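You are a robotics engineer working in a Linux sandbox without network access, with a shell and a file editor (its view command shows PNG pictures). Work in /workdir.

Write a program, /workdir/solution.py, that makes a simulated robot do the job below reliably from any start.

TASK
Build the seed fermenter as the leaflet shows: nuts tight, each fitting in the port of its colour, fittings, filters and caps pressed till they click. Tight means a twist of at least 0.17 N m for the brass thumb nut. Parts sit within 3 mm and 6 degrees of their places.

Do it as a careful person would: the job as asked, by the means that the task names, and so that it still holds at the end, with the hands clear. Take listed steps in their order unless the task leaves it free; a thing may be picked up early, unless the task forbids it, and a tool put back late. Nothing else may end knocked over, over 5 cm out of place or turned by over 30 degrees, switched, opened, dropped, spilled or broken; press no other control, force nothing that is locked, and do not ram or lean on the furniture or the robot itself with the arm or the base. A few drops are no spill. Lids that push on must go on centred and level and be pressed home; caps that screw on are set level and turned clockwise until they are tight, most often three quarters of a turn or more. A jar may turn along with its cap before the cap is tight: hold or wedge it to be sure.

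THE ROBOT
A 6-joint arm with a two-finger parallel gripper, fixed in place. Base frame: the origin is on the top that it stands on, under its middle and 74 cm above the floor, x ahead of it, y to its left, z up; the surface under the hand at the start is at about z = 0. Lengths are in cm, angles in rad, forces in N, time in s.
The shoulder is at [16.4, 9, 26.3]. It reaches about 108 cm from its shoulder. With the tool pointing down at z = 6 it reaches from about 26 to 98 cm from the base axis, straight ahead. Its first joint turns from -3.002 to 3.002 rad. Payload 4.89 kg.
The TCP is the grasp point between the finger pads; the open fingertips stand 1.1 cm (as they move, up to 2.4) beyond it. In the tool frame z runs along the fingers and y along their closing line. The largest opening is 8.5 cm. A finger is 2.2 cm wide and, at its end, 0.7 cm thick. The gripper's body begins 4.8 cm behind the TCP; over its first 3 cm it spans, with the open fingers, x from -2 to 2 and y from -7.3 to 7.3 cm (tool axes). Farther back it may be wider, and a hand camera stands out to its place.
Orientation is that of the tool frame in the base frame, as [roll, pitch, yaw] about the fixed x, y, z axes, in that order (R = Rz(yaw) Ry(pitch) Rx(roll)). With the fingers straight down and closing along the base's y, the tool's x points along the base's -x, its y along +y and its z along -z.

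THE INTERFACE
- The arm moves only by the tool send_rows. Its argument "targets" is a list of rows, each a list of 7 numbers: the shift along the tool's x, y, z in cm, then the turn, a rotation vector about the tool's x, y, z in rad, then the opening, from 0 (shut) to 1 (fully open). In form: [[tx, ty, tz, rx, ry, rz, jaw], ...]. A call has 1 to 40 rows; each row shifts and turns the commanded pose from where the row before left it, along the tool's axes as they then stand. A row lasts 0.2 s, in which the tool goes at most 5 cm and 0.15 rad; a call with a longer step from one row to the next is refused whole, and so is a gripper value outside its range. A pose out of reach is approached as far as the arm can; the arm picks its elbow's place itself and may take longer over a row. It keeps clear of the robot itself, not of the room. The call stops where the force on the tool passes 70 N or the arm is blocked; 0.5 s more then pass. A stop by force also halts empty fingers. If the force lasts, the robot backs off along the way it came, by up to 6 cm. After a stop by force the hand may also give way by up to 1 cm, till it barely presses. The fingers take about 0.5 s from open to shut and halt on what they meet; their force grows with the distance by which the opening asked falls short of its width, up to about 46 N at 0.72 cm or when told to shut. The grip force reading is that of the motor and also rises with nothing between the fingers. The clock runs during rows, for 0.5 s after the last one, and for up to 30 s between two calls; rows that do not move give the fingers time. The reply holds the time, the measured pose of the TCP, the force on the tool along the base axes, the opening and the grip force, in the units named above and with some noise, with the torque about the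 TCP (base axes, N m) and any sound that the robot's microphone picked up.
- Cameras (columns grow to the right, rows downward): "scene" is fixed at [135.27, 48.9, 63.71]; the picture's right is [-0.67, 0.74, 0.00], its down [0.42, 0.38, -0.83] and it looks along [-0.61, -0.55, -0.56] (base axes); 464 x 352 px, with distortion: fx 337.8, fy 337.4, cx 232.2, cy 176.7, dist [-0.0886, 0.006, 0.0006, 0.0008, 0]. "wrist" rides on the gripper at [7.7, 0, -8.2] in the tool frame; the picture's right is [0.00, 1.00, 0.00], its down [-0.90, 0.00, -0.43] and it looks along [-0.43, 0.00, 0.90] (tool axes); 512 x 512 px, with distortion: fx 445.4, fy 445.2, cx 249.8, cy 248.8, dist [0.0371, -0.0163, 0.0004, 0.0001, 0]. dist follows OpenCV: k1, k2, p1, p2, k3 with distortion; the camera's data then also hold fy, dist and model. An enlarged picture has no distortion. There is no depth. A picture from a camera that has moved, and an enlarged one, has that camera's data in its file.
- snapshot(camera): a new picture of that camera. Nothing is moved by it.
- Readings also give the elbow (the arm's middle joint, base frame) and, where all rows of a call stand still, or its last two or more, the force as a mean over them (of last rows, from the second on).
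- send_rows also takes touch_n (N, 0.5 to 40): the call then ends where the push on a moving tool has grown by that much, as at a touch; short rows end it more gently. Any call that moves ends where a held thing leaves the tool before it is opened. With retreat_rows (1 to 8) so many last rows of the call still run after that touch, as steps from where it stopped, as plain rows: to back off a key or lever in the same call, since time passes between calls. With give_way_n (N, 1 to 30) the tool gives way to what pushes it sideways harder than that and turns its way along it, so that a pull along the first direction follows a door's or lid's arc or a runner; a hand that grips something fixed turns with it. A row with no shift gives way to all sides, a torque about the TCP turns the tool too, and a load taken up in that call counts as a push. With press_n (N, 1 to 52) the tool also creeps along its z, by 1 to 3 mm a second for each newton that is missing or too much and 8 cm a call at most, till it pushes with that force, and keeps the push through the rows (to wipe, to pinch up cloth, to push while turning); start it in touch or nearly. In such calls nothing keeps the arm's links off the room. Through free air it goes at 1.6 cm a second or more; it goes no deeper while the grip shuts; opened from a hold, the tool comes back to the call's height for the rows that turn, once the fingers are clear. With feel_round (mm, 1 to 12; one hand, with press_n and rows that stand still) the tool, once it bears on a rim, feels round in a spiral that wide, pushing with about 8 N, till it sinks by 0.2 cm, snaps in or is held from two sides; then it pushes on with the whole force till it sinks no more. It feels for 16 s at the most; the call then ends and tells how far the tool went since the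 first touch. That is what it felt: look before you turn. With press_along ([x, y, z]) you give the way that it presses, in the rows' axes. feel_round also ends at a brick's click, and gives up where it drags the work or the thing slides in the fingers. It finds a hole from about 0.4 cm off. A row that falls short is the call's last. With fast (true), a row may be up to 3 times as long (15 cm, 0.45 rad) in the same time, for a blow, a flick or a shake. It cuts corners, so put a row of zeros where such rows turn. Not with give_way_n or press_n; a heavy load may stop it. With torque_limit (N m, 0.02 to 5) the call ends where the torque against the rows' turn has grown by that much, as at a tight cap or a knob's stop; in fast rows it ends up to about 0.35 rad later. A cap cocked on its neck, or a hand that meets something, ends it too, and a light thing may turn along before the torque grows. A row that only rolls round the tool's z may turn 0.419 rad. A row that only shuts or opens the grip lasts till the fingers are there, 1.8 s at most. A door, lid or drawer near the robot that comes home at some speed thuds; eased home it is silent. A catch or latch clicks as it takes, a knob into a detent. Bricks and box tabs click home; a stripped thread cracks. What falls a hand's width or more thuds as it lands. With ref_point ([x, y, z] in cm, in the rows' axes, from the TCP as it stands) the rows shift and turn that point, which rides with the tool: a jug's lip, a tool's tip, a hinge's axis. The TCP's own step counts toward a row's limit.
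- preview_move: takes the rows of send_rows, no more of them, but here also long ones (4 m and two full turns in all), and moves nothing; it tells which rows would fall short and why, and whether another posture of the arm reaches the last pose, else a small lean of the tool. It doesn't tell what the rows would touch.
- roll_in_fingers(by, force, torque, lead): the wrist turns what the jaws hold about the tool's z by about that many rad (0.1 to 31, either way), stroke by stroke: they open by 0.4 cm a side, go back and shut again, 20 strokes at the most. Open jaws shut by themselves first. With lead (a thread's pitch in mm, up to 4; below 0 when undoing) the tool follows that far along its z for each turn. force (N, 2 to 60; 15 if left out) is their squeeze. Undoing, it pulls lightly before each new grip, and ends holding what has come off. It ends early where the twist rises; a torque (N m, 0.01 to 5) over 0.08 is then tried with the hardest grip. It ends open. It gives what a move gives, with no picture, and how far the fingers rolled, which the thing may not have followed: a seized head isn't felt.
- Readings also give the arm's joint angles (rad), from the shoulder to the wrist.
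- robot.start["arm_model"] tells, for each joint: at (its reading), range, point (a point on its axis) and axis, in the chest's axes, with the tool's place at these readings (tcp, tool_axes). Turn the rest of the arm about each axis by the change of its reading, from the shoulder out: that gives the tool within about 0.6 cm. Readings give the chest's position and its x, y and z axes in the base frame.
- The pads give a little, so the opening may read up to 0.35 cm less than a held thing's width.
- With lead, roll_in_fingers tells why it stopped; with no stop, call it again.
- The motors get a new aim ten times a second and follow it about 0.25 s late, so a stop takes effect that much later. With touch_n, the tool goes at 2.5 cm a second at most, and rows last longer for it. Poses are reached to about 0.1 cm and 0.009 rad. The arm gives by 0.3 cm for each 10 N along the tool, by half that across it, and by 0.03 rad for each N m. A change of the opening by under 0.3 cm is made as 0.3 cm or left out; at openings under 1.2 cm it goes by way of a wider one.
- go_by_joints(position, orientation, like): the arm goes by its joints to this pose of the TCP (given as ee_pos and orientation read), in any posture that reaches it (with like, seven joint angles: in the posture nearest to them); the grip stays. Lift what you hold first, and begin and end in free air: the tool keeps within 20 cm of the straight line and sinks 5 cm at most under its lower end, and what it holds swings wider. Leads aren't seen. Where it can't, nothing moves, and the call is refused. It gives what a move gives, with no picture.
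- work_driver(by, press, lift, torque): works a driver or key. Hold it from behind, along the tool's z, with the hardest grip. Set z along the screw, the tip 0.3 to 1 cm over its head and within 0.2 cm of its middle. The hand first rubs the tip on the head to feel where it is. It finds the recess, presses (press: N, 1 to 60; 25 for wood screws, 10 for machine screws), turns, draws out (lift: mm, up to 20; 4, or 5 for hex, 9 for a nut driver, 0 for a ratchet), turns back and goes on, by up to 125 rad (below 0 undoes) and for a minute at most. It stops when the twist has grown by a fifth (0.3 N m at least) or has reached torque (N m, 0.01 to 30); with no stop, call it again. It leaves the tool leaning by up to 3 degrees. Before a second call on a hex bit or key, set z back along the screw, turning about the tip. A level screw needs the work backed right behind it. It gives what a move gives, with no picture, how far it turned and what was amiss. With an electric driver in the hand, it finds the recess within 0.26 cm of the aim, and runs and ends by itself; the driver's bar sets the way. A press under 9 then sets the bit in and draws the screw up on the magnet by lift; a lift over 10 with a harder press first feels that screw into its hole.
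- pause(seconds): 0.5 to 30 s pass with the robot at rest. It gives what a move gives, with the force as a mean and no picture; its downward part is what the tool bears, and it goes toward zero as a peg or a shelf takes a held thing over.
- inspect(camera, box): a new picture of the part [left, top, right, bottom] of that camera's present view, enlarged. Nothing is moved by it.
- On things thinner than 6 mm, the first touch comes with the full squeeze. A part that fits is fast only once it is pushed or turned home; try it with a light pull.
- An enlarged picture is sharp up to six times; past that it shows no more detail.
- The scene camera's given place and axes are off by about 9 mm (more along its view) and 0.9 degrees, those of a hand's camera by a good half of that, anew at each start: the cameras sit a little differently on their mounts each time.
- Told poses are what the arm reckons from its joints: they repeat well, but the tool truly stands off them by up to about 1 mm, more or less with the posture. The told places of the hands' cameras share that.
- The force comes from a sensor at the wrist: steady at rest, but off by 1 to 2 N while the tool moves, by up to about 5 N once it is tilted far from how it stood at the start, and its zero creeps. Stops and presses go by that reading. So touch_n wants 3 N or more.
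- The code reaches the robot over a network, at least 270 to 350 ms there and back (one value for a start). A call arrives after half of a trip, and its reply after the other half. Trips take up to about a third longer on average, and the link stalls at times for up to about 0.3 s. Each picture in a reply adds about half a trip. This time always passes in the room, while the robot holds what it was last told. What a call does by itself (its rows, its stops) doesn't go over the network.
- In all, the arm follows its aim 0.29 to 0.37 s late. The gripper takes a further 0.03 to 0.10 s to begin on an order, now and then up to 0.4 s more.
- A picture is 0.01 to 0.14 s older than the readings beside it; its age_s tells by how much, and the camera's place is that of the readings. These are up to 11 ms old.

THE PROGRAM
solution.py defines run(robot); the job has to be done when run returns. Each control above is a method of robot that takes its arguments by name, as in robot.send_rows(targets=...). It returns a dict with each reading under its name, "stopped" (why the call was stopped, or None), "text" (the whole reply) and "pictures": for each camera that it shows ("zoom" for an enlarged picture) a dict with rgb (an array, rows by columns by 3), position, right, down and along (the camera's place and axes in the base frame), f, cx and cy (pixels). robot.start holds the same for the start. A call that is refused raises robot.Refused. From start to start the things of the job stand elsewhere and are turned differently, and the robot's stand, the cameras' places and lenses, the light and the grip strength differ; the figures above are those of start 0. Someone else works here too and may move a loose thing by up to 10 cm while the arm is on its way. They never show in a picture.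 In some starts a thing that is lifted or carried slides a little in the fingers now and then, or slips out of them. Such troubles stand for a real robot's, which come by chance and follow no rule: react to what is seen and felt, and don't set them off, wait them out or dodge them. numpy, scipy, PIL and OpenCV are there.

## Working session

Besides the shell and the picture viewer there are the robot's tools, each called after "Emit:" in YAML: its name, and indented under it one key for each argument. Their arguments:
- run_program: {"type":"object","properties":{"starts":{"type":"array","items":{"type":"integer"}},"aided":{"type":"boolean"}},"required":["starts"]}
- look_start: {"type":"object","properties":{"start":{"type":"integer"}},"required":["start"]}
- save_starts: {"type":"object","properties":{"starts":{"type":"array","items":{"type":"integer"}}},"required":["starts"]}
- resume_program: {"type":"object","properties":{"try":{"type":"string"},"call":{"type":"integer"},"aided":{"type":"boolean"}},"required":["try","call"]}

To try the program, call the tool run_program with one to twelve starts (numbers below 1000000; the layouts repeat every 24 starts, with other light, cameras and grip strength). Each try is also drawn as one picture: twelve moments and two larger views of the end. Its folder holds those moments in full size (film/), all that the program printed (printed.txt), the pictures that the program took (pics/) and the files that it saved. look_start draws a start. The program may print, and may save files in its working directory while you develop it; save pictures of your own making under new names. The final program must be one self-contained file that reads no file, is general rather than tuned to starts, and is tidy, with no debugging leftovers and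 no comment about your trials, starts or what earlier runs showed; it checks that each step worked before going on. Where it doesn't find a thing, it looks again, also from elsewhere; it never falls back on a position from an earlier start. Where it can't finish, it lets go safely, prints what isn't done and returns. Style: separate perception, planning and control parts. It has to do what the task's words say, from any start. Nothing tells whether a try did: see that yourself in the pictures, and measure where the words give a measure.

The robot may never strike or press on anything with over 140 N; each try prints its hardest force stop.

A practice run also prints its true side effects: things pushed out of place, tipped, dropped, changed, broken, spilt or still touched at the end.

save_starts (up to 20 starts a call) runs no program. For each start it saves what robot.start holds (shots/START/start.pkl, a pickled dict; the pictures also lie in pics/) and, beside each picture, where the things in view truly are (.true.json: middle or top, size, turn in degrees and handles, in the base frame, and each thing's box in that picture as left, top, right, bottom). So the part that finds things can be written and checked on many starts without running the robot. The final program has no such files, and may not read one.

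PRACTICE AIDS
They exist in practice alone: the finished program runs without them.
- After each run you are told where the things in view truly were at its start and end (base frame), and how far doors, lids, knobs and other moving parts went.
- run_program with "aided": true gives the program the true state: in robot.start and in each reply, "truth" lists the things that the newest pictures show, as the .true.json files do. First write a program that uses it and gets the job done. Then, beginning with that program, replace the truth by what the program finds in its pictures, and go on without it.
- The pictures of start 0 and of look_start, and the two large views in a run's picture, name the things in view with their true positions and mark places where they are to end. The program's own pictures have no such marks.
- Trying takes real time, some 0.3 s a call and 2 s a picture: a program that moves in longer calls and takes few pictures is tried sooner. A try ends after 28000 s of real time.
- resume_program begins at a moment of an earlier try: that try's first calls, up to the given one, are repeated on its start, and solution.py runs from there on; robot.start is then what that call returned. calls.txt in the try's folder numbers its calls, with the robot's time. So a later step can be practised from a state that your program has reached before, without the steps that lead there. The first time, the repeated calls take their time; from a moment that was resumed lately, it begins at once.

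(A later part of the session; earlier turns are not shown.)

```bash
cd /workdir && cat src/p2_vision.py
```

```text
# ------------------------------------------------------------------------------------------------
# Perception
# ------------------------------------------------------------------------------------------------

GOOD_FIT, SURE_FIT = 0.35, 0.6
CAMERA_PITCH = np.radians(25.5)
MOUNT = frame((7.69, 0, -8.16), turn((0, -CAMERA_PITCH, 0)) @ turn(np.pi / 2 * UP))
HUES = {'red': (3, 9, 0.45), 'orange': (21, 8, 0.45), 'beige': (34, 14, 0.15), 'brass': (42, 12, 0.3),
        'yellow': (47, 10, 0.5), 'green': (132, 25, 0.3), 'teal': (184, 20, 0.25), 'blue': (221, 16, 0.5),
        'purple': (268, 25, 0.25)}


def fingertip(opening):
    """How far the fingertips stand beyond the TCP at this opening."""
    return np.sqrt(5.75 ** 2 - (opening / 2 - 0.57) ** 2) - 3.3


def ramp(value, low, high):
    return np.clip((value - low) / (high - low), 0, 1)


def tint(rgb, colour):
    """For each pixel, given as a multiple of the bench's colour, how much it looks like this colour, from 0 to 1."""
    hue, saturation, value = cv2.split(cv2.cvtColor(rgb.astype(np.float32), cv2.COLOR_RGB2HSV))
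    if colour == 'white':
        return ramp(saturation, 0.25, 0.15) * ramp(value, 0.95, 1.2)
    if colour == 'steel':
        return ramp(saturation, 0.3, 0.18) * ramp(value, 0.3, 0.5)
    if colour == 'black':
        return ramp(value, 0.75, 0.45) * ramp(saturation * value, 0.14, 0.07)
    centre, spread, least = HUES[colour]
    return np.exp(-(wrap(hue - centre, 360) / spread) ** 4) * ramp(saturation, least - 0.08, least + 0.08)


def likeness(rgb, bench, colour):
    """The tint in a light that shows the bench as given. An overexposed channel may be brighter than it reads."""
    return np.maximum(tint(rgb / bench, colour), tint(np.where(rgb > 250, (330, 285, 285), rgb) / bench, colour))


def sample(image, at):
    at = at.astype(np.float32)
    return cv2.remap(image, at[..., 0], at[..., 1], cv2.INTER_LINEAR, borderMode=cv2.BORDER_CONSTANT)


def edge_tensor(rgb, blur):
    """Edge power and its two parts by direction (cos 2a, sin 2a), and the power that mere grain reaches."""
    image = cv2.GaussianBlur(22 * np.sqrt(rgb.astype(np.float32) + 8), (0, 0), blur)
    gx, gy = cv2.Sobel(image, -1, 1, 0, scale=0.125), cv2.Sobel(image, -1, 0, 1, scale=0.125)
    xx, yy, xy = (gx * gx).mean(2), (gy * gy).mean(2), (gx * gy).mean(2)
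    grain = max(9 * float(np.percentile((xx + yy)[::3, ::3], 40)), (1.2 / blur) ** 2)
    return np.dstack([xx + yy, xx - yy, 2 * xy]), grain


class View:
    """An undistorted picture of the wrist camera, with the tool's pose and opening when it was taken."""

    def __init__(self, picture, opening):
        self.rgb, self.opening = picture['rgb'], opening
        self.focal, self.centre = picture['f'], np.array([picture['cx'], picture['cy']])
        self.size = np.array(self.rgb.shape[1::-1])
        axes = Rotation.from_matrix(np.array([picture['right'], picture['down'], picture['along']]).T)
        self.tool = frame(picture['position'], axes.as_matrix()) @ inverse(MOUNT)
        self.tensors = {}

    def pixels(self, in_camera):
        return in_camera[..., :2] / np.maximum(in_camera[..., 2:], 0.1) * self.focal + self.centre

    def tensor(self, blur):
        if blur not in self.tensors:
            self.tensors[blur] = edge_tensor(self.rgb, blur)
        return self.tensors[blur]

    def behind_fingers(self, in_tool, eye):
        """Which points, in the tool frame, the fingers hide from an eye at this place."""
        ray = in_tool - eye
        ray = np.where(abs(ray) < 1e-6, 1e-6, ray)
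        half, tip = self.opening / 2, fingertip(self.opening)
        hidden = np.zeros(in_tool.shape[:-1], bool)
        for side in (1, -1):
            for x, outer, end in ((1.18, 1.2, tip + 0.08), (2.0, 3.2, tip - 3.4)):
                a = (np.array([-x, side * (half - 0.03), -8]) - eye) / ray
                b = (np.array([x, side * (half + outer), end]) - eye) / ray
                hidden |= np.minimum(a, b).max(-1) < np.minimum(np.maximum(a, b).min(-1), 1)
        return hidden


class Sight:
    """A shape's edges in one view.

    place(x) gives the shape's pose in the camera's frame for the unknowns x; veil tells which points, in
    that frame, something else hides.
    """

    def __init__(self, view, shape, place, veil):
        self.view, self.shape, self.place, self.veil = view, shape, place, veil
        self.at = self.normal = self.double = self.scale = self.stretch = self.slope = None

    def linearise(self, x):
        """Projects the edges, and notes how they move with the unknowns. False if too few are in view."""
        pose, view = self.place(x), self.view
        eye = inverse(pose)[:3, 3]
        points, tangents = self.shape.edges(eye, 7 * norm(eye) / view.focal)
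        seen = apply(pose, points)
        at = view.pixels(seen)
        keep = (at > 3).all(1) & (at < view.size - 4).all(1) & (seen[:, 2] > 1) & ~self.veil(seen)
        points, self.at, self.scale = points[keep], at[keep], view.focal / seen[keep, 2]
        along = view.pixels(apply(pose, points + 0.01 * tangents[keep])) - self.at
        self.normal = along[:, ::-1] * [1, -1] / np.maximum(norm(along, axis=1), 1e-9)[:, None]
        self.stretch = norm(along, axis=1) / (0.01 * self.scale)
        self.double = np.c_[self.normal[:, 0] ** 2 - self.normal[:, 1] ** 2, 2 * self.normal.prod(1)]
        self.slope = np.stack([(view.pixels(apply(self.place(x + step), points)) - self.at) / 1e-4
                               for step in 1e-4 * np.eye(len(x))], 2)
        return len(points) >= 10

    def pace(self):
        """How far each edge point moves across its edge, in cm, for a unit of each unknown."""
        return np.einsum('ni,nik->nk', self.normal, self.slope) / self.scale[:, None]

    def agreement(self, steps, width):
        """For each trial step of the unknowns, how well edges of the right direction lie within this width."""
        tensor, grain = self.view.tensor(1.2)
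        field = tensor[..., 1:] / (tensor[..., :1] + grain)
        field = cv2.GaussianBlur(field, (0, 0), max(width * np.median(self.scale), 0.5))
        few = slice(None, None, len(self.at) * len(steps) // 500000 + 1)
        return np.concatenate([
            (sample(field, self.at[few] + np.einsum('nik,mk->mni', self.slope[few], part)) * self.double[few])
            .sum(2).mean(1) for part in np.array_split(steps, len(steps) // 2000 + 1)])

    def offsets(self, width):
        """From each edge point to the picture's best edge within about this width: its distance and its worth."""
        reach = max(2.5 * width * np.median(self.scale), 3)
        tensor, grain = self.view.tensor(1.2 if reach < 16 else 2.4)
        steps = np.linspace(-reach, reach, int(np.clip(3 * reach, 15, 61)))
        across = sample(tensor, self.at[:, None] + steps[None, :, None] * self.normal[:, None])
        strength = np.sqrt(np.maximum((across[..., 1:] * self.double[:, None]).sum(2), 0))
        left, mid, right = strength[:, :-2], strength[:, 1:-1], strength[:, 2:]
        worth = np.where((mid >= left) & (mid > right), mid ** 2 / (across[:, 1:-1, 0] + grain), 0)
        best = np.argmax(worth * np.sqrt(mid) * np.exp(-0.5 * (2.5 * steps[1:-1] / reach) ** 2), 1)
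        pick = np.arange(len(best)), best
        curve = np.minimum(left[pick] - 2 * mid[pick] + right[pick], -1e-6)
        pixels = steps[1:-1][best] + np.clip(0.5 * (left[pick] - right[pick]) / curve, -0.5, 0.5) * (steps[1] - steps[0])
        return pixels / self.scale, ramp(worth[pick], 0.25, 0.75)


def search(sight, x, spans):
    """The best of ever finer grids of the unknowns round x; spans gives the half range of each."""
    x, spans = np.array(x, float), np.array(spans, float)
    count = 12 if np.count_nonzero(spans) < 4 else 6
    for _ in range(4):
        if not sight.linearise(x):
            break
        pace = np.maximum(np.sqrt((sight.pace() ** 2).mean(0)), 1e-6)
        width = max((spans * pace).max() / count, 0.02)
        axes = [np.linspace(-span, span, 2 * int(np.ceil(span * p / width)) + 1) for span, p in zip(spans, pace)]
        steps = np.stack(np.meshgrid(*axes), -1).reshape(-1, len(x))
        x += steps[np.argmax(sight.agreement(steps, 0.7 * width))]
        if width < 0.035:
            break
        spans = np.minimum(spans, 2.5 * width / pace)
    return x


def refine(sights, x, spread, widths=(0.06, 0.04, 0.025, 0.015)):
    """Robust least squares on the edges' offsets, with the unknowns expected within spread of zero.

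    Returns the unknowns and the share of the edges that the pictures confirm.
    """
    x, prior, quality = np.array(x, float), np.diag(1 / np.square(spread)), 0.0
    for width in widths:
        usable = [sight for sight in sights if sight.linearise(x)]
        if not usable:
            return x, 0.0
        pace = np.vstack([sight.pace() for sight in usable])
        gap, worth = np.hstack([sight.offsets(width) for sight in usable])
        limit = np.maximum(width, 1 / np.concatenate([sight.scale for sight in usable]))
        step = np.zeros(len(x))
        for _ in range(4):
            weight = worth / (1 + ((gap - pace @ step) / limit) ** 2) ** 2 / (3 * limit) ** 2
            step = np.linalg.solve(pace.T @ (pace * weight[:, None]) + prior, pace.T @ (weight * gap) - prior @ x)
        x += step
        quality = float(np.mean(worth * (abs(gap - pace @ step) < 1.3 * limit)))
    return x, quality


class Eye:
    """The wrist camera: takes views and fits the parts' shapes to them."""

    CELL = 0.1

    def __init__(self, lens, arm):
        self.arm = arm
        self.focal, self.centre, self.size = lens['f'], np.array([lens['cx'], lens['cy']]), len(lens['rgb'])
        self.mount = MOUNT.copy()
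        self.bench = 0.0
        self.bench_colour = np.full(3, 150.0)

    def camera(self, view):
        return view.tool @ self.mount

    def look(self, point=None, radius=None):
        """A view of this radius round the point, or of all that the camera sees."""
        box = [0, 0, self.size, self.size]
        if point is not None:
            x, y, depth = apply(inverse(self.arm.pose @ self.mount), point)
            depth = max(depth, 1.0)
            half = self.focal * radius / depth * (1 + (x * x + y * y) / depth ** 2)
            half = np.clip(half, self.size / 12, self.size / 2 - 1)
            centre = np.clip(self.centre + self.focal * np.array([x, y]) / depth, half, self.size - 1 - half)
            box = [int(v) for v in (*(centre - half), *(centre + half))]
        view = View(self.arm.call('inspect', camera='wrist', box=box)['pictures']['zoom'], self.arm.opening)
        self.arm.correct(view.tool)
        return view

    def sees(self, view, point, radius):
        """Whether all within this radius of the point is in the view, clear of the fingers."""
        points = apply(inverse(self.camera(view)), point + radius * np.array([(1, 0, 0), (-1, 0, 0), (0, 1, 0), (0, -1, 0)]))
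        at = view.pixels(points)
        return (at > 0).all() and (at < view.size).all() and not self.veil(view, ())(points).any()

    def note_bench(self, view):
        """Learns in what colour the light shows the bench, which fills most of this view."""
        pixels = view.rgb[::4, ::4].reshape(-1, 3).astype(float)
        grey = pixels[(np.ptp(pixels, axis=1) < 0.25 * pixels.max(1)) & (pixels.max(1) > 50)]
        self.bench_colour = np.median(grey if len(grey) > 100 else pixels, 0)

    def veil(self, view, others):
        """A test for points in the camera's frame: do the fingers or these other things hide them?"""
        frames = [(thing.kind, inverse(thing.pose) @ self.camera(view)) for thing in others if thing.pose is not None]

        def hidden(points):
            result = view.behind_fingers(apply(self.mount, points), self.mount[:3, 3])
            for kind, into in frames:
                result |= kind.shape.hides(apply(into, points), into[:3, 3], 0.03)
            return result
        return hidden

    def fit(self, shape, pose, views, spread, spans=None, others=(), axes=np.eye(3), pivot=None, widths=(0.06, 0.04, 0.025, 0.015)):
        """Fits the shape, starting from this pose. Returns its pose and the share of its edges that was found.

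        spread tells how far it may be off, spans how far to search: three shifts and three turns along these axes.
        """
        free = np.flatnonzero(spread)

        def posed(x):
            change = np.zeros(6)
            change[free] = x
            return moved(pose, axes @ change[:3], axes @ change[3:], pivot)

        def sight(view):
            into = inverse(self.camera(view))
            return Sight(view, shape, lambda x: into @ posed(x), self.veil(view, others))

        sights = [sight(view) for view in views]
        x = np.zeros(len(free)) if spans is None else search(sights[0], np.zeros(len(free)), np.array(spans)[free])
        x, quality = refine(sights, x, np.array(spread)[free], widths)
        return posed(x), quality

    def fit_held(self, kind, view, held):
        """Fits a part between the fingers, starting from this pose in the tool frame.

        One view hardly tells how far off a thing is, so the fit that needs the least sliding is preferred:
        none, then sliding by its weight, then any.
        """
        start, pivot, across = view.tool @ held, apply(view.tool, (0, 0, 1.8)), view.tool[:3, 1]
        axes = np.c_[unit(np.cross(across, UP)), across, np.cross(unit(np.cross(across, UP)), across)]
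        spin = bool(kind.period) or start[2, 2] < 0.95

        def fit(pose, spread, spans, doubt):
            pose, quality = self.fit(kind.whole or kind.shape, pose, [view], spread, spans, (), axes, pivot)
            return quality - doubt, pose, quality

        fits = [fit(start, (0.05, 0.03, 0.08, 0.01 if kind.wall else 0.003, 0.03, 0.02 * spin), None, 0)]
        if fits[0][0] < SURE_FIT:
            sags = np.sign(held[1, 3]) * np.array([0, -0.2, -0.4, -0.6]) if kind.wall else [0]
            spins = np.arange(-4, 5) * 0.3 / kind.radius if kind.period else [0]
            turns = (0.3 if kind.wall else 0.005, 0.3, 0.1 * spin)
            for sag, pitch, angle in product(sags, (0, -0.3, 0.3), spins):
                other = moved(start, spin=axes @ (sag, pitch, 0), pivot=pivot) @ upright((0, 0, 0), angle)
                fits += [fit(other, (0.03, 0.05, 1, *turns), (0.1, 0, 0.8, 0.1 * bool(kind.wall), 0.17, 0), 0.05),
                         fit(other, (1, 0.05, 1, *turns), (0.8, 0, 0.8, 0, 0.17, 0), 0.15)]
        return max(fits, key=lambda fit: fit[0])[1:]

    def stood_up(self, pose, view, height):
        """The pose upright, moved along the line of sight to this height."""
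        eye = self.camera(view)[:3, 3]
        return upright(eye + (pose[:3, 3] - eye) * (height - eye[2]) / (pose[2, 3] - eye[2]), yaw_of(pose))

    def orient(self, kind, pose, view, others):
        """The pose, turned about its axis as the view best shows it."""
        into = inverse(self.camera(view))
        sight = Sight(view, kind.shape, lambda x: into @ pose @ upright((0, 0, 0), x[0]), self.veil(view, others))
        steps = np.linspace(-0.09, 0.09, 13)[:, None]
        scores = [(score, yaw + step[0]) for yaw in np.arange(0, kind.period, 0.18) if sight.linearise(np.array([yaw]))
                  for score, step in zip(sight.agreement(steps, 0.08), steps)]
        return pose @ upright((0, 0, 0), max(scores, default=(0, 0))[1])

    def key(self, kind, pose, views):
        """Of the three turns at which a part with three studs or holes nearly fits, the one that the views bear out."""
        poses = [pose @ upright((0, 0, 0), angle) for angle in np.radians([0, 120, 240])]
        for spans in ((1.5, 1.5, 0, 0, 0, 0.2), (0.3, 0.3, 1, 0, 0, 0.05)):
            poses = [self.fit(kind.shape, pose, views, (2, 2, 1, 0.003, 0.003, 0.2), spans,
                              widths=(0.2, 0.1, 0.06, 0.04))[0] for pose in poses]
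        return max(poses, key=lambda pose: self.evidence(kind.shape, pose, views, ()))

    def sight_axes(self, view, point):
        """Axes whose z runs along the view's line of sight through the point."""
        return turn(-lean_of(frame(axes=np.outer(unit(point - self.camera(view)[:3, 3]), UP))))

    def evidence(self, shape, pose, views, others):
        """How much more of the shape's edges these views bear out than chance would."""
        total = 0.0
        for view in views:
            sight = Sight(view, shape, lambda x, view=view: inverse(self.camera(view)) @ pose, self.veil(view, others))
            if sight.linearise(np.zeros(1)):
                gap, worth = sight.offsets(0.03)
                total += (worth * (abs(gap) < np.maximum(0.035, 1.3 / sight.scale)) - GOOD_FIT) @ sight.stretch
        return total

    def attitudes(self, kind, point, view, others):
        """Poses at any lean that fit the view with the part's heart near the point; the best come first."""
        shape, axes, span = kind.whole or kind.shape, self.sight_axes(view, point), min(0.3 + 0.5 * kind.size, 2)
        leans = np.arange(0, 46, 15) if kind.radius > 3 else np.arange(0, kind.most_lean + 1, 30)
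        spins = np.arange(0, np.pi / 3 if kind is PLATE else kind.period or 0.1, 0.36)
        starts = [frame(point, turn((*polar(lean, toward), 0))) @ upright((0, 0, 0), spin) @ frame(-kind.heart)
                  for lean, spin in product(np.radians(leans), spins)
                  for toward in np.linspace(0, 2 * np.pi, int(16 * np.sin(lean)) + 1, endpoint=False)]
        poses = [self.fit(shape, start, [view], (2, 2, 0.5, 0.15, 0.15, 0.3), (span, span, 0, 0, 0, 0.2), others,
                          axes, point, (0.1, 0.06, 0.04))[0] for start in starts]
        return sorted(poses, key=lambda pose: -self.evidence(shape, pose, [view], others))

    def strays(self, view, kind, others):
        """Lines of sight, likeliest first, to things of the kind's colour that stand out from what is around them."""
        camera = self.camera(view)
        size = kind.radius * view.focal * -camera[2, 2] / (camera[2, 3] - self.bench)
        around = cv2.medianBlur(view.rgb, min(int(3 * size) + 10, 127) * 2 + 1) + 20.0
        weight = ramp((abs(view.rgb + 20.0 - around) / around).max(2), 0.06, 0.25).astype(np.float32)
        weight *= likeness(view.rgb, self.bench_colour, kind.colour)
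        for other in others:
            known = np.zeros(weight.shape, np.uint8)
            corners = view.pixels(apply(inverse(camera) @ other.pose, other.kind.skin[:, :3]))
            cv2.fillConvexPoly(known, cv2.convexHull(np.clip(corners, -3000, 3000).astype(np.int32)), 1)
            weight *= 1 - cv2.dilate(known, np.ones((5, 5))) * (0.6 if other.kind.radius > 3 else 0.95)
        score = cv2.GaussianBlur(weight, (0, 0), 0.75 * size)
        peaks = np.argwhere((score >= cv2.dilate(score, np.ones((2 * int(size) + 1,) * 2))) & (score > 0.06))
        return [camera[:3, :3] @ unit(np.r_[(peak[::-1] - view.centre) / view.focal, 1])
                for peak in sorted(peaks, key=lambda peak: -score[tuple(peak)])]

    def calibrate(self, sightings):
        """Finds how the camera truly sits on the hand, from (thing, views) seen from several sides."""
        def posed(index, x):
            change = x[6 + 4 * index:]
            return moved(sightings[index][0].pose, change[:3], change[3] * UP)

        def mounted(x):
            return self.mount @ frame(x[:3], turn(x[3:6]))

        def sight(index, view):
            return Sight(view, sightings[index][0].kind.shape,
                         lambda x: inverse(view.tool @ mounted(x)) @ posed(index, x), self.veil(view, ()))

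        spread = np.array([0.5] * 3 + [0.015] * 3 + [1, 1, 0.5, 0.1] * len(sightings))
        rows, gaps = [], []
        for index, (thing, views) in enumerate(sightings):
            for view in views:
                pose, quality = self.fit(thing.kind.shape, thing.pose, [view], (2, 2, 1, 0.02, 0.02, 0.1),
                                         (1.5, 1.5, 0, 0, 0, 0.05))
                found, model = inverse(self.camera(view)) @ pose, sight(index, view)
                if quality > 0.3:
                    marks = np.array([(x, y, z) for x, y, z, _ in thing.kind.shape.circles])

                    def spots(x, model=model, marks=marks, view=view):
                        return view.pixels(apply(model.place(x), marks)).ravel() / view.focal * 1000
                    start = spots(0 * spread)
                    rows.append(np.array([(spots(step) - start) / 1e-4 for step in 1e-4 * np.eye(len(spread))]).T)
                    gaps.append(view.pixels(apply(found, marks)).ravel() / view.focal * 1000 - start)
        if len(rows) < 4:
            raise Trouble('too few good views to calibrate the camera')
        pace = np.vstack(rows)
        x = np.linalg.solve(pace.T @ pace + np.diag(1 / spread ** 2), pace.T @ np.concatenate(gaps))
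        x, quality = refine([sight(index, view) for index, (_, views) in enumerate(sightings) for view in views],
                            x, spread, (0.08, 0.05, 0.03, 0.02, 0.015))
        poses = [posed(index, x) for index in range(len(sightings))]
        self.mount = mounted(x)
        return poses, quality

    def colour_share(self, view, pose, patch, colour, others=()):
        """How much of a ring-shaped patch (inner radius, outer radius, height) at this pose has the colour."""
        inner, outer, height = patch
        radii, angles = np.meshgrid(np.linspace(inner, outer, 7)[1:-1], np.linspace(0, 6.2, 32))
        points = apply(inverse(self.camera(view)) @ pose, np.c_[(*polar(radii.ravel(), angles.ravel()),
                                                                 np.full(radii.size, height))])
        at = view.pixels(points)
        seen = (at > 0).all(1) & (at < view.size - 1).all(1) & ~self.veil(view, others)(points)
        if seen.sum() < 10:
            return 0.0
        pixels = sample(view.rgb, at[None, seen])
        glare = (pixels.max(2) > 245) & (colour != 'white')
        return float(np.average(likeness(pixels, self.bench_colour, colour), weights=np.where(glare, 0.05, 1)))

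    def plan_view(self, view, grid, height):
        """The picture as if seen from straight above, true to scale at this height, and where it is valid."""
        points = apply(inverse(self.camera(view)), np.dstack([grid, np.full(grid.shape[:2], height)]))
        at = view.pixels(points)
        valid = (at > 1).all(2) & (at < view.size - 2).all(2) & (points[..., 2] > 1)
        return sample(view.rgb, at), cv2.erode(valid.astype(np.float32), np.ones((5, 5)))

    def footprint(self, view):
        """A grid of the places (x, y) on the bench that the view covers."""
        camera = self.camera(view)
        corners = np.array([(0, 0), (1, 0), (0, 1), (1, 1)]) * view.size
        rays = np.c_[(corners - view.centre) / view.focal, np.ones(4)] @ camera[:3, :3].T
        ends = camera[:2, 3] + rays[:, :2] * ((camera[2, 3] - self.bench) / np.maximum(-rays[:, 2], 0.75))[:, None]
        low, high = np.minimum(ends.min(0), camera[:2, 3]), np.maximum(ends.max(0), camera[:2, 3])
        return np.dstack(np.meshgrid(np.arange(low[0], high[0], self.CELL), np.arange(low[1], high[1], self.CELL)))

    def spot(self, view, kind, foot, count=12):
        """The likeliest places in the view for a part of this kind that stands upright at this height."""
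        grid = self.footprint(view)

        def disc(radius):
            steps = np.arange(-int(radius / self.CELL) - 3, int(radius / self.CELL) + 4) * self.CELL
            x, y = np.meshgrid(steps, steps)
            return np.hypot(x, y), np.arctan2(y, x)

        def spread_over(image, kernel):
            return cv2.filter2D(image, cv2.CV_32F, kernel.astype(np.float32), borderType=cv2.BORDER_CONSTANT)

        edges = 0
        for radius, height in kind.signs:
            rgb, valid = self.plan_view(view, grid, foot + height)
            tensor, _ = edge_tensor(rgb, 0.7)
            field = tensor[..., 1:] / (tensor[..., :1] + 16) * valid[..., None]
            far, angle = disc(radius)
            ring = np.exp(-0.5 * ((far - radius) / (0.06 + 0.015 * radius)) ** 2)
            ring /= ring.sum() * len(kind.signs)
            edges += spread_over(field[..., 0], ring * np.cos(2 * angle))
            edges += spread_over(field[..., 1], ring * np.sin(2 * angle))
        inner, outer, height = kind.patch
        rgb, valid = self.plan_view(view, grid, foot + height)
        far, _ = disc(outer)
        face = (far >= inner) & (far <= outer)
        colour = spread_over(likeness(rgb, self.bench_colour, kind.colour) * valid, face / face.sum())
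        score = (np.maximum(edges, 0) + 0.1) * colour
        peaks = np.argwhere((score >= cv2.dilate(score, np.ones((15, 15)))) & (score > 0.22))
        peaks = sorted(peaks, key=lambda peak: -score[tuple(peak)])[:count]
        return [np.r_[grid[row, column], foot] for row, column in peaks]
```

```bash
cd /workdir && cat src/p3_plan.py src/p4_control.py
```

```text
# ------------------------------------------------------------------------------------------------
# Planning
# ------------------------------------------------------------------------------------------------

UPPER_ARM, FOREARM, SIDESTEP, WRIST, HAND = 42.5, 39.2, 13.4, 10.0, 24.2
DOWNWARD = np.diag([-1.0, 1.0, -1.0])
PLAY = 0.6
LEAST_ROOM = 0.15
APPROACH, HOVER, DRAG = 5.0, 3.0, 4.0
MID_BENCH, BENCH_EDGE = np.array([70.0, 0.0, 0.0]), 21.0
RELOCATION = 16
YAWS = np.radians(np.arange(0, 360, 5))
TILTS = np.radians([0, 5, -5, 10, -10, 15, -15, 20, 24, 28, 31, 34, 37, 40, 43, 46, 50])


def heading(yaw, tilt=0.0):
    """The axes of a tool that points down, turned by yaw and then tilted toward its camera's side."""
    return turn(yaw * UP) @ turn((0, tilt, 0)) @ DOWNWARD


def holding(kind, yaw, tilt, wall):
    """The tool's pose in a part's frame, holding it with this yaw and tilt, this far beside its axis.

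    The less of the part there is to grip, the nearer to its axis the lower corner of a tilted pad is kept.
    """
    axes, sine, cosine = heading(yaw, tilt), abs(np.sin(tilt)), np.cos(tilt)
    corner = min(1.1 * (cosine - sine), max(0.15 * (kind.waist[1] - kind.grip) * cosine / max(sine, 1e-6), 0.3))
    tips = turn(yaw * UP) @ (np.sign(tilt) * (corner - 1.1 * cosine), wall, kind.grip + 1.1 * sine)
    return frame(tips - fingertip(kind.width) * axes[:, 2], axes)


def pad_corners(pose, width):
    """The two corners of the fingertips, midway between the fingers."""
    return apply(pose, [(x, 0, fingertip(width)) for x in (-1.1, 1.1)])


def is_pinch(pose, width, floor):
    """Whether the fingers, at this pose of the tool, close on a level line and clear of the floor."""
    return abs(pose[2, 1]) < 0.07 and pad_corners(pose, width)[:, 2].min() > floor + 0.12


def pinches(thing, yaw, tilt):
    """Tool poses with this yaw and tilt that pinch a fallen thing, each with the length of its waist between the pads."""
    kind, axes, floor = thing.kind, heading(yaw, tilt), thing.lowest
    waist = apply(thing.pose, np.outer(np.linspace(*kind.waist, 31), UP))
    for aside, deep in product(np.arange(-1.5, 1.6, 0.25), np.arange(-0.25, 1.3, 0.25)):
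        pose = frame(waist.mean(0) + axes @ (aside, 0, deep - fingertip(kind.width)), axes)
        x, _, z = apply(inverse(pose), waist).T
        length = np.ptp(kind.waist) * np.mean((abs(x) < 1.05) * ramp(fingertip(kind.width) - z, 0, 0.45))
        is_clear = kind.is_plain or apply(inverse(thing.pose), pad_corners(pose, kind.width))[:, 2].min() > kind.grip
        if length > 0.22 and is_clear and is_pinch(pose, kind.width, floor):
            yield pose, length


def upturns(thing):
    """Ways to turn a fallen thing upright, or else nearer to that, or just to lay it elsewhere.

    Each is a cost, the tool's pose in the thing's frame, and the thing's new pose with its heart over the origin.
    """
    kind, axis = thing.kind, thing.pose[:3, 2]
    yaws = YAWS[::6] if abs(axis[2]) > 0.997 else np.arctan2(axis[1], axis[0]) + np.array([0, np.pi])
    for yaw, tilt in product(yaws, np.radians(np.arange(-45, 61, 5))):
        options, lean = list(pinches(thing, yaw, tilt)), np.arctan2(axis[:2] @ polar(1, yaw), axis[2])
        leans_left = {lean: RELOCATION, 0: 0}
        if not kind.rest:
            leans_left.update({left: 4 * abs(left) for left in (0.15, -0.15, 0.3, -0.3) if abs(left) < abs(lean)})
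        if abs(lean) > 1.9:
            leans_left.update({left: 8 + abs(left) for left in (1.1, -1.1, 1.45, -1.45, 1.75, -1.75)})
        for left, price in leans_left.items():
            swing, hangs = wrap(left - lean), kind.rest and not left
            if not options or not -0.8 < tilt + swing < 1.05 + 0.3 * bool(hangs):
                continue
            axes = turn((0, swing, 0)) @ turn(-yaw * UP) @ thing.pose[:3, :3]
            axes = axes if left else turn(lean_of(frame(axes=axes))) @ axes
            pose = frame(-axes @ kind.heart * (1, 1, 0), axes)
            pose[2, 3] = 0 if hangs else -Thing(kind, pose).lowest
            ways = []
            for tool, length in options:
                grasp = inverse(thing.pose) @ tool
                drop = max((0.5 if hangs else 0.1) - pad_corners(pose @ grasp, kind.width)[:, 2].min(), 0)
                cost = price + 3 * max(1.6 - length, 0) ** 2 + 4 * drop + 0.5 * (tilt ** 2 + (tilt + swing) ** 2)
                ways += [(cost, grasp, moved(pose, drop * UP))] * int(drop <= (0 if hangs else 0.6))
            yield from sorted(ways, key=lambda way: way[0])[:1]


def beads(a, b, radius, count):
    """Balls (x, y, z, radius) in a row."""
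    return np.c_[np.linspace(a, b, count), np.full(count, radius)]


def hand_balls(opening):
    """Balls that fill the finger pads, and balls that fill the rest of the hand, in the tool frame."""
    half, tip = opening / 2, fingertip(opening)
    pads, rest = [], [beads((0, 0, -10.6), (0, 0, -HAND - 3), 4.6, 8), beads((8.2, 0, -9.3), (4, 0, -13), 2.4, 4)]
    for side in (1, -1):
        rest.append(beads((-4.6, 0.8 * side, -9.6), (-4.6, 0.8 * side, -11.6), 1.6, 2))
        pads += [beads((x, side * (half + 0.38), tip - 0.36), (x, side * (half + 0.38), tip - 3.5), 0.42, 7)
                 for x in (-0.78, -0.26, 0.26, 0.78)]
        knuckle = 5.6 + 0.07 * opening
        for x in (-0.8, 0.8):
            links = [(x, side * (half + 0.7), tip - 3.2), (x, side * (half + 2.5), tip - 5.1), (x, side * knuckle, -6.6)]
            rest += [beads(links[0], links[1], 0.7, 4), beads(links[1], links[2], 0.8, 6),
                     beads(links[2], (x, side * 3, -8.6), 1.2, 3),
                     beads((1.5 * x, side * (half + 0.8), tip - 4.5), (1.5 * x, side * 1.3, -7.8), 0.8, 6)]
    return np.vstack(pads), np.vstack(rest)


def carried(pose, balls):
    return np.c_[apply(pose, balls[:, :3]), balls[:, 3]]


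def gap_between(balls, others):
    return (cdist(balls[:, :3], others[:, :3]) - balls[:, 3:] - others[:, 3]).min()


class Linkage:
    """The arm's kinematics, with its elbow up and its wrist as at the start."""

    def __init__(self, start):
        model = start['arm_model']
        self.base = np.add(start['chest position'], model['point'][0])
        self.limits = np.delete(model['range'], 2, 0) + [0.04, -0.04]
        self.limits[0, 0], self.limits[2, 0] = -1.6, 0.14

    def chain(self, joints):
        """The tool's pose at these joint angles, and balls that fill the forearm, the wrist and the rest of the robot."""
        ahead, left = np.r_[polar(1, joints[0]), 0], np.r_[polar(1, joints[0] + np.pi / 2), 0]
        pitch = joints[1] + joints[2] - joints[3]
        upper, fore, up, out = (np.sin(angle) * ahead + np.cos(angle) * UP
                                for angle in (joints[1], joints[1] + joints[2], pitch, pitch + np.pi / 2))
        elbow = self.base + UPPER_ARM * upper
        wrist = elbow + FOREARM * fore
        corner = wrist + SIDESTEP * left
        z = np.cos(joints[4]) * left - np.sin(joints[4]) * up
        x = -np.cos(joints[5]) * out - np.sin(joints[5]) * np.cross(z, out)
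        return (frame(corner + WRIST * out + HAND * z, np.c_[x, np.cross(z, x), z]),
                np.vstack([beads(elbow, wrist, 4.6, 20), beads(elbow, elbow + 14 * left, 7.0, 3)]),
                np.vstack([beads(wrist - 2 * left, corner, 4.8, 7), beads(corner - 2 * out, corner + WRIST * out, 4.8, 6)]),
                np.vstack([beads(self.base * (1, 1, 0), self.base + 2 * UP, 8.0, 8),
                           beads(self.base, self.base + 16 * left, 7.0, 5), beads(self.base + 14 * left, elbow + 14 * left, 6.0, 12)]))

    def solve(self, pose, strict=True):
        """The joint angles for this pose; None if it is out of reach, unless the nearest ones will do."""
        x, z = pose[:3, 0], pose[:3, 2]
        centre = pose[:3, 3] - HAND * z - self.base
        swing = np.arctan2(centre[1], centre[0]) - np.arcsin(min(SIDESTEP / np.hypot(*centre[:2]), 1))
        ahead, left = np.r_[polar(1, swing), 0], np.r_[polar(1, swing + np.pi / 2), 0]
        out = unit(np.cross(z, left))
        far, high = (centre - WRIST * out) @ ahead, (centre - WRIST * out)[2]
        bend = np.arccos(np.clip((far ** 2 + high ** 2 - UPPER_ARM ** 2 - FOREARM ** 2) / (2 * UPPER_ARM * FOREARM), -1, 1))
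        lean = np.arctan2(far, high) - np.arctan2(FOREARM * np.sin(bend), UPPER_ARM + FOREARM * np.cos(bend))
        joints = np.array([swing, lean, bend, lean + bend - np.arctan2(-out[2], out @ ahead), np.arccos(z @ left),
                           np.arctan2(-x @ np.cross(z, out), -x @ out)])
        within = (joints >= self.limits[:, 0]).all() and (joints <= self.limits[:, 1]).all()
        return joints if within or not strict else None


class Planner:
    """Chooses poses and paths that are in reach and clear of the things and of the furniture."""

    def __init__(self, linkage, things):
        self.linkage, self.things = linkage, things
        self.hands = {}

    def gap_to_things(self, balls, ignore=()):
        return min((thing.gaps(balls).min() for thing in self.things if thing.pose is not None and thing not in ignore),
                   default=np.inf)

    @staticmethod
    def gap_to_furniture(balls):
        """The bench lies under the work; the pegboard and the leaflet's sloping stand are to the right of it."""
        x, y, z, radius = balls.T
        leaflet = np.max([68 - x, 0.87 * (y + 19 + 0.55 * z), z - 30], 0)
        return (np.min([z, y + 43, leaflet], 0) - radius).min()

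    def is_on_bench(self, point):
        return 22 < point[0] < 118 and point[1] < BENCH_EDGE and self.gap_to_furniture(np.array([(*point[:2], 1, 0)])) > 0

    def room(self, joints, opening, ignore=(), load=None):
        """The least gap between the arm, with its load (thing, pose in the tool frame), and all else."""
        opening = round(opening, 1)
        if opening not in self.hands:
            self.hands[opening] = hand_balls(opening)
        pose, forearm, wrist, trunk = self.linkage.chain(joints)
        pads, hand = (carried(pose, balls) for balls in self.hands[opening])
        if load:
            thing, held = load
            hand, ignore = np.vstack([hand, carried(pose @ held, thing.kind.skin)]), (thing, *ignore)
        balls = np.vstack([forearm, wrist, hand])
        return min(self.gap_to_things(np.vstack([balls, pads]), ignore), self.gap_to_furniture(balls),
                   (pads[:, 2] - pads[:, 3]).min() + 0.6,
                   gap_between(np.vstack([wrist, hand]), trunk) - 1.5, gap_between(hand, forearm) - 3.1)

    def room_over(self, pose, heights, opening, ignore=()):
        """The least gap with the tool at these heights over the pose; negative where one is out of reach."""
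        solutions = [self.linkage.solve(moved(pose, height * UP)) for height in heights]
        if any(joints is None for joints in solutions) or np.ptp([joints[5] for joints in solutions]) > 1:
            return -1.0
        return min(self.room(joints, opening, ignore) for joints in solutions)

    def rise(self, pose, height):
        """Joint angles on the way straight up to this height, with the tool drawn in toward the base if need be."""
        inward = unit((self.linkage.base - pose[:3, 3]) * [1, 1, 0])
        own, way = self.linkage.solve(pose, strict=False), []
        climb = max(height - pose[2, 3], 0)
        for up in np.linspace(0, climb, int(np.ceil(climb / 4)) + 1)[1:]:
            for drawn in np.arange(0, 20, 1.0):
                joints = self.linkage.solve(moved(pose, up * UP + drawn * inward), strict=False)
                if joints[2] >= min(self.linkage.limits[2, 0], own[2]):
                    break
            way.append(np.r_[joints[:5], own[5]])
        return way

    def rows(self, first, last):
        """How many rows a move between these joint angles takes."""
        poses = [self.linkage.chain(joints)[0] for joints in np.linspace(first, last, 6)]
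        paces = [max(norm((b - a)[:3, 3]) / 4.3, norm(turn_between(a, b)) / 0.14) for a, b in zip(poses, poses[1:])]
        return int(np.ceil(5 * max(paces) - 0.05))

    def route(self, start, goal, opening, load=None):
        """Poses that lead from the start to the goal, over the top of whatever is between them."""
        first, last = self.linkage.solve(start, strict=False), self.linkage.solve(goal)
        if last is None:
            raise Trouble('a pose is out of reach')
        at_ends = min(self.room(first, opening, load=load), self.room(last, opening, load=load))
        lowest = min(start[2, 3], goal[2, 3])
        if norm((goal - start)[:2, 3]) > 14:
            tops = [thing.highest for thing in self.things if thing.pose is not None and not (load and thing is load[0])]
            hanging = apply(load[1], load[0].kind.bottom * UP)[2] if load else 0
            lowest = max(tops + [STUD_TOP]) + max(hanging, 2.4) + 2.5
        detour = np.r_[self.linkage.solve(frame(MID_BENCH + (-10, 0, 34), DOWNWARD))[:5], (first[5] + last[5]) / 2]
        for via, wanted, height in product(([], [detour]), (1.5, 0.6, 0.1), lowest + np.arange(0, 24, 3)):
            corners = [first, *self.rise(start, height), *via, *self.rise(goal, height)[::-1], last]
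            path = [joints for a, b in zip(corners, corners[1:]) for joints in np.linspace(a, b, 2 * self.rows(a, b) + 1)[1:]]
            if all(self.room(joints, opening, load=load) >= min(wanted, at_ends - 0.15) for joints in path):
                return [self.linkage.chain(joints)[0] for joints in path[1:-1:2]] + [goal]
        raise Trouble('there is no clear way')

    def viewpoint(self, point, distance, yaw, slant, opening, load=None):
        """A clear pose from which the camera looks at the point, with about this yaw and slant from the vertical."""
        for yaw_change in sorted(np.radians(np.arange(-180, 180, 20)), key=abs):
            for slant_change in (0, -0.2, -0.4, 0.2, 0.45):
                axes = heading(yaw + yaw_change, CAMERA_PITCH - slant - slant_change)
                pose = frame(point - axes @ apply(MOUNT, (0, 0, distance)), axes)
                joints = self.linkage.solve(pose)
                is_off_base = norm((pose[:3, 3] - self.linkage.base)[:2]) > 22
                if joints is not None and is_off_base and self.room(joints, opening, load=load) > 2:
                    return pose
        raise Trouble('there is no place to look from')

    def rate(self, pose, heights, opening, ignore):
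        """The wrist's roll at this pose, and a cost that grows as room or reach run short there and at these heights."""
        joints = self.linkage.solve(pose)
        room = -1.0 if joints is None else self.room_over(pose, heights, opening, ignore)
        if room < LEAST_ROOM:
            return 0.0, np.inf
        return joints[5], 3 * max(1 - room, 0) + 4 * max(0.4 - joints[2], 0) + 3 * max(abs(joints[5]) - 2.8, 0)

    def stance(self, point, opening, ignore, roll):
        """The roomiest pose that points the tool straight down at the point; roll is the wrist's present one."""
        poses = [frame(point, heading(yaw)) for yaw in YAWS]
        rolls, costs = np.array([self.rate(pose, (0, 2), opening, ignore) for pose in poses]).T
        if costs.min() == np.inf:
            raise Trouble('there is no room for the hand')
        return poses[np.argmin(costs + 0.3 * abs(rolls - roll))]

    def grasp(self, thing, goal, heights, roll):
        """Chooses how to hold a thing from its top, so that it can go to the goal.

        heights are those over the goal that the tool must pass; roll is the wrist's present one.
        Returns the tool's pose in the thing's frame and the turn that the thing gets at the goal, or None.
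        """
        kind, opening = thing.kind, thing.kind.width + 2 * PLAY
        spins = YAWS[None, :] - YAWS[:, None]
        unfit = np.where(abs(wrap(spins, kind.period or YAWS[1])) < 0.01, 0, np.inf)
        lifts = (0, 2.5, max(APPROACH, 1.5 - kind.bottom))
        chosen, lowest, floor = None, np.inf, thing.lowest
        for tilt, wall in product(TILTS, {kind.wall, -kind.wall}):
            price = 1.5 * bool(tilt) + 6 * abs(tilt)
            if price >= lowest:
                continue
            grasps = [holding(kind, yaw, tilt, wall) for yaw in YAWS]
            rolls, costs = np.array([self.rate(thing.pose @ grasp, lifts, opening, (thing,))
                                     if is_pinch(thing.pose @ grasp, kind.width, floor) else (0, np.inf)
                                     for grasp in grasps]).T
            if price + costs.min() < lowest:
                ends, more = np.array([self.rate(goal @ grasp, heights, opening, (thing,)) for grasp in grasps]).T
                total = price + (costs + 0.1 * abs(rolls - roll))[:, None] + more + 0.1 * abs(ends - rolls[:, None]) + unfit
                best = np.unravel_index(total.argmin(), total.shape)
                if total[best] < lowest:
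                    chosen, lowest = (grasps[best[0]], spins[best]), total[best]
        return chosen

    def free_places(self, thing, bench):
        """Places on the bench with the most room round them, the nearer to the thing the better."""
        places = np.array([(x, y, bench) for x in np.arange(44, 95, 5.0) for y in np.arange(-10, 11, 5.0)])
        room = [min(self.gap_to_things(beads(place + UP, place + 8 * UP, 0, 2), (thing,)), 12) for place in places]
        return places[np.argsort(0.04 * norm(places - thing.middle, axis=1) - room)[:6]]

    def can_lie(self, thing, pose):
        """Whether the thing, in this pose, would be well on the bench and clear of the others."""
        skin = carried(pose, thing.kind.skin)
        return skin[:, 1].max() < BENCH_EDGE - 3 and self.gap_to_things(skin, (thing,)) > 1

    def resting_place(self, thing, held, pose, bench):
        """Where to put down a thing that is held like this: in the pose, if the hand has room there, or else nearby."""
        places = [pose[:3, 3] * (1, 1, 0)] + list(self.free_places(thing, bench)) * (not Thing(thing.kind, pose).hangs)
        for place, yaw in product(places, sorted(wrap(YAWS[::3]), key=abs)):
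            other = moved(pose, (place - pose[:3, 3]) * (1, 1, 0), yaw * UP)
            if self.room_over(other @ inverse(held), (0.3, HOVER), thing.kind.width + 0.8, (thing,)) > 0:
                return other
        return pose

    def drag(self, thing):
        """Chooses how to draw a thing, with the shut fingers on its top, to where the hand has more room.

        Returns the tool's pose at the touch and its shift from there, or None.
        """
        skin = carried(thing.pose, thing.kind.skin)
        top = skin[skin[:, 2] > thing.highest - 0.2, :3].mean(0)
        top += thing.kind.wall * unit((MID_BENCH - top) * (1, 1, 0)) * (not thing.leans)

        def merit(shift):
            hand = beads(top + shift, top + shift + 8 * UP, 0, 5)
            way = np.vstack([skin + np.r_[share * shift + 0.3 * UP, 0] for share in (0.25, 0.5, 1)])
            room = min(self.gap_to_things(hand, (thing,)), self.gap_to_furniture(hand + (0, 0, 8, 0)), 8)
            return room - 0.2 * norm(top + shift - MID_BENCH) + 10 * min(self.gap_to_things(way, (thing,)), 0)

        for shift in sorted((np.r_[polar(DRAG, angle), 0] for angle in YAWS[::4]), key=merit, reverse=True)[:4]:
            poses = [frame(top - heading(yaw, tilt) @ (-np.sign(tilt), 0, fingertip(0)), heading(yaw, tilt))
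                     for yaw, tilt in product(YAWS[::3], np.radians(np.arange(-24, 70, 8)))]
            costs = [self.rate(pose, (0, 2), 0, (thing,))[1] + self.rate(moved(pose, shift), (0, 2), 0, (thing,))[1]
                     + 2 * (1 + pose[2, 2]) for pose in poses]
            if min(costs) < np.inf:
                return poses[np.argmin(costs)], shift
        return None

    def upturn(self, thing, bench):
        """Chooses how to pick up a fallen thing, and where to stand it, hang it up or lay it across the arm's reach.

        Returns the tool's pose in the thing's frame and the thing's new pose, or None.
        """
        kind, opening = thing.kind, thing.kind.width + 2 * PLAY
        lifts, free = (0, 2.5, max(APPROACH, 1.5 - kind.bottom)), self.free_places(thing, bench)
        ways, chosen, lowest = sorted(upturns(thing), key=lambda way: way[0]), None, np.inf
        for price, grasp, pose in ways:
            if price >= lowest:
                break
            next_grasps = [way[1] for way in ways[:4] if way[0] < RELOCATION <= price]
            price += self.rate(thing.pose @ grasp, lifts[:2], opening, (thing,))[1]
            hangs = kind.rest and not Thing(kind, pose).leans
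            for place, yaw in product([thing.slot[:3, 3]] if hangs else free, YAWS[::3 if hangs else 6]):
                goal = upright(place, yaw) @ pose
                cost = price + 3 * abs(goal[:2, 2] @ unit(place[:2])) * (not next_grasps)
                if cost + 0.3 < lowest and (hangs or self.can_lie(thing, goal)):
                    cost += self.rate(goal @ grasp, lifts, opening, (thing,))[1]
                    if next_grasps and cost < lowest:
                        cost += min(self.rate(goal @ other, lifts[:2], opening + 1, (thing,))[1] for other in next_grasps)
                    if cost < lowest:
                        chosen, lowest = (grasp, goal), cost
        return chosen


# ------------------------------------------------------------------------------------------------
# Control
# ------------------------------------------------------------------------------------------------

FULL_OPENING = 8.5
SIDE_GIVE = 0.015
WRIST_SWING = 2.95


class Arm:
    """Moves the tool, and keeps its pose in the frame in which the wrist camera's place is told."""

    def __init__(self, robot):
        self.robot = robot
        self.offset, self.idle_force = np.zeros(3), np.zeros(3)
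        self.reply = self.pose = self.opening = None
        self.clicked = False
        self.note(robot.start)
        self.jaw = min(self.opening / FULL_OPENING, 1.0)
        self.offset = View(robot.start['pictures']['wrist'], self.opening).tool[:3, 3] - self.pose[:3, 3]
        self.note(robot.start)

    @property
    def roll(self):
        return self.reply['joint angles'][-1]

    @property
    def push(self):
        """The force on the tool, less what it read when it last settled in free air."""
        return self.reply['force'] - self.idle_force

    def call(self, control, **arguments):
        """Calls one of the robot's controls, and listens for a click."""
        try:
            reply = getattr(self.robot, control)(**arguments)
        except self.robot.Refused as refusal:
            raise Trouble(f'the robot refused a call: {refusal}') from None
        self.clicked |= 'snap' in reply['text'].partition('heard:')[2]
        return reply

    def note(self, reply):
        """Takes over the readings of a move. Returns why it was stopped, or None."""
        self.reply, self.opening = reply, reply['opening']
        self.pose = frame(reply['ee_pos'] + self.offset, Rotation.from_euler('xyz', reply['orientation']).as_matrix())
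        return reply.get('stopped')

    def correct(self, pose):
        """Takes over the finer reading of the pose that comes with a picture."""
        self.offset += 0.1 * (pose - self.pose)[:3, 3]
        self.pose = pose

    def send(self, rows, **options):
        """Returns why the rows were stopped, or None."""
        for first in range(0, len(rows), 40):
            targets = [[*map(float, row), self.jaw] for row in rows[first:first + 40]]
            stopped = self.note(self.call('send_rows', targets=targets, **options))
            if stopped:
                return stopped
        return None

    def follow(self, poses, stride=4.5, **options):
        """Goes straight from one of the poses to the next, by rows of this length at most."""
        rows, here, last = [], self.pose, self.pose
        for pose in poses:
            shift, spin = (pose - last)[:3, 3], turn_between(last, pose)
            count = int(max(norm(shift) / stride, norm(spin) / 0.145)) + 1
            for share in np.arange(1, count + 1) / count:
                goal, axes = moved(last, share * shift, share * spin), here[:3, :3]
                step, twist = np.round((goal - here)[:3, 3] @ axes, 2), np.round(turn_between(here, goal) @ axes, 3)
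                rows.append(np.r_[step, twist])
                here = here @ frame(step, turn(twist))
            last = pose
        return self.send(rows, **options)

    def shift(self, step, stride=4.5, **options):
        return self.follow([moved(self.pose, step)], stride, **options)

    def settle(self, pose):
        """Comes down on the pose, which is in free air, from just above it."""
        stopped = self.follow([moved(pose, height * UP) for height in (0.8, 0.4, 0.2, 0)], touch_n=12)
        if stopped:
            raise Trouble(f'the hand was stopped in what seemed free air: {stopped}')
        self.idle_force = np.array(self.reply['force'])

    def grip(self, opening):
        self.jaw = float(np.clip(opening / FULL_OPENING, 0, 1))
        self.send(np.zeros((2, 6)))

    def feel_in(self):
        """Feels for the way into a hole under the load, and pushes lightly till it sinks no more."""
        self.send(np.zeros((2, 6)), press_n=8, feel_round=3, press_along=[float(v) for v in -self.pose[2, :3]])

    def press(self, most, depth=np.inf):
        """Presses down by steps, yielding sideways, till it clicks, is this deep or pushes this hard; then eases off."""
        start, sent = self.pose, np.zeros(3)
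        for _ in range(int(most / 4) + 2):
            if self.clicked or self.push[2] > most or (start - self.pose)[2, 3] > depth:
                break
            step = SIDE_GIVE * self.push * (1, 1, 0) - 0.25 * UP
            if self.shift(step):
                return
            sent += step
        if self.push[2] > 3:
            self.shift(0.85 * ((self.pose - start)[:3, 3] - sent))

    def twist(self, angle, advance=0.0, **options):
        """Advances along the tool's axis, then rolls the wrist by the angle."""
        count = int(abs(angle) / 0.41) + 1
        return self.send([(0, 0, advance, 0, 0, 0)] * bool(advance) + [(0, 0, 0, 0, 0, angle / count)] * count, **options)

    def tighten(self, torque):
        """Turns the nut between the fingers till the twist rises to the torque. Tells whether it did."""
        stopped = self.note(self.call('roll_in_fingers', by=6.0, force=15, torque=torque, lead=10 * THREAD_PITCH))
        self.jaw = self.opening / FULL_OPENING
        return 'rose to the torque' in (stopped or '')
```

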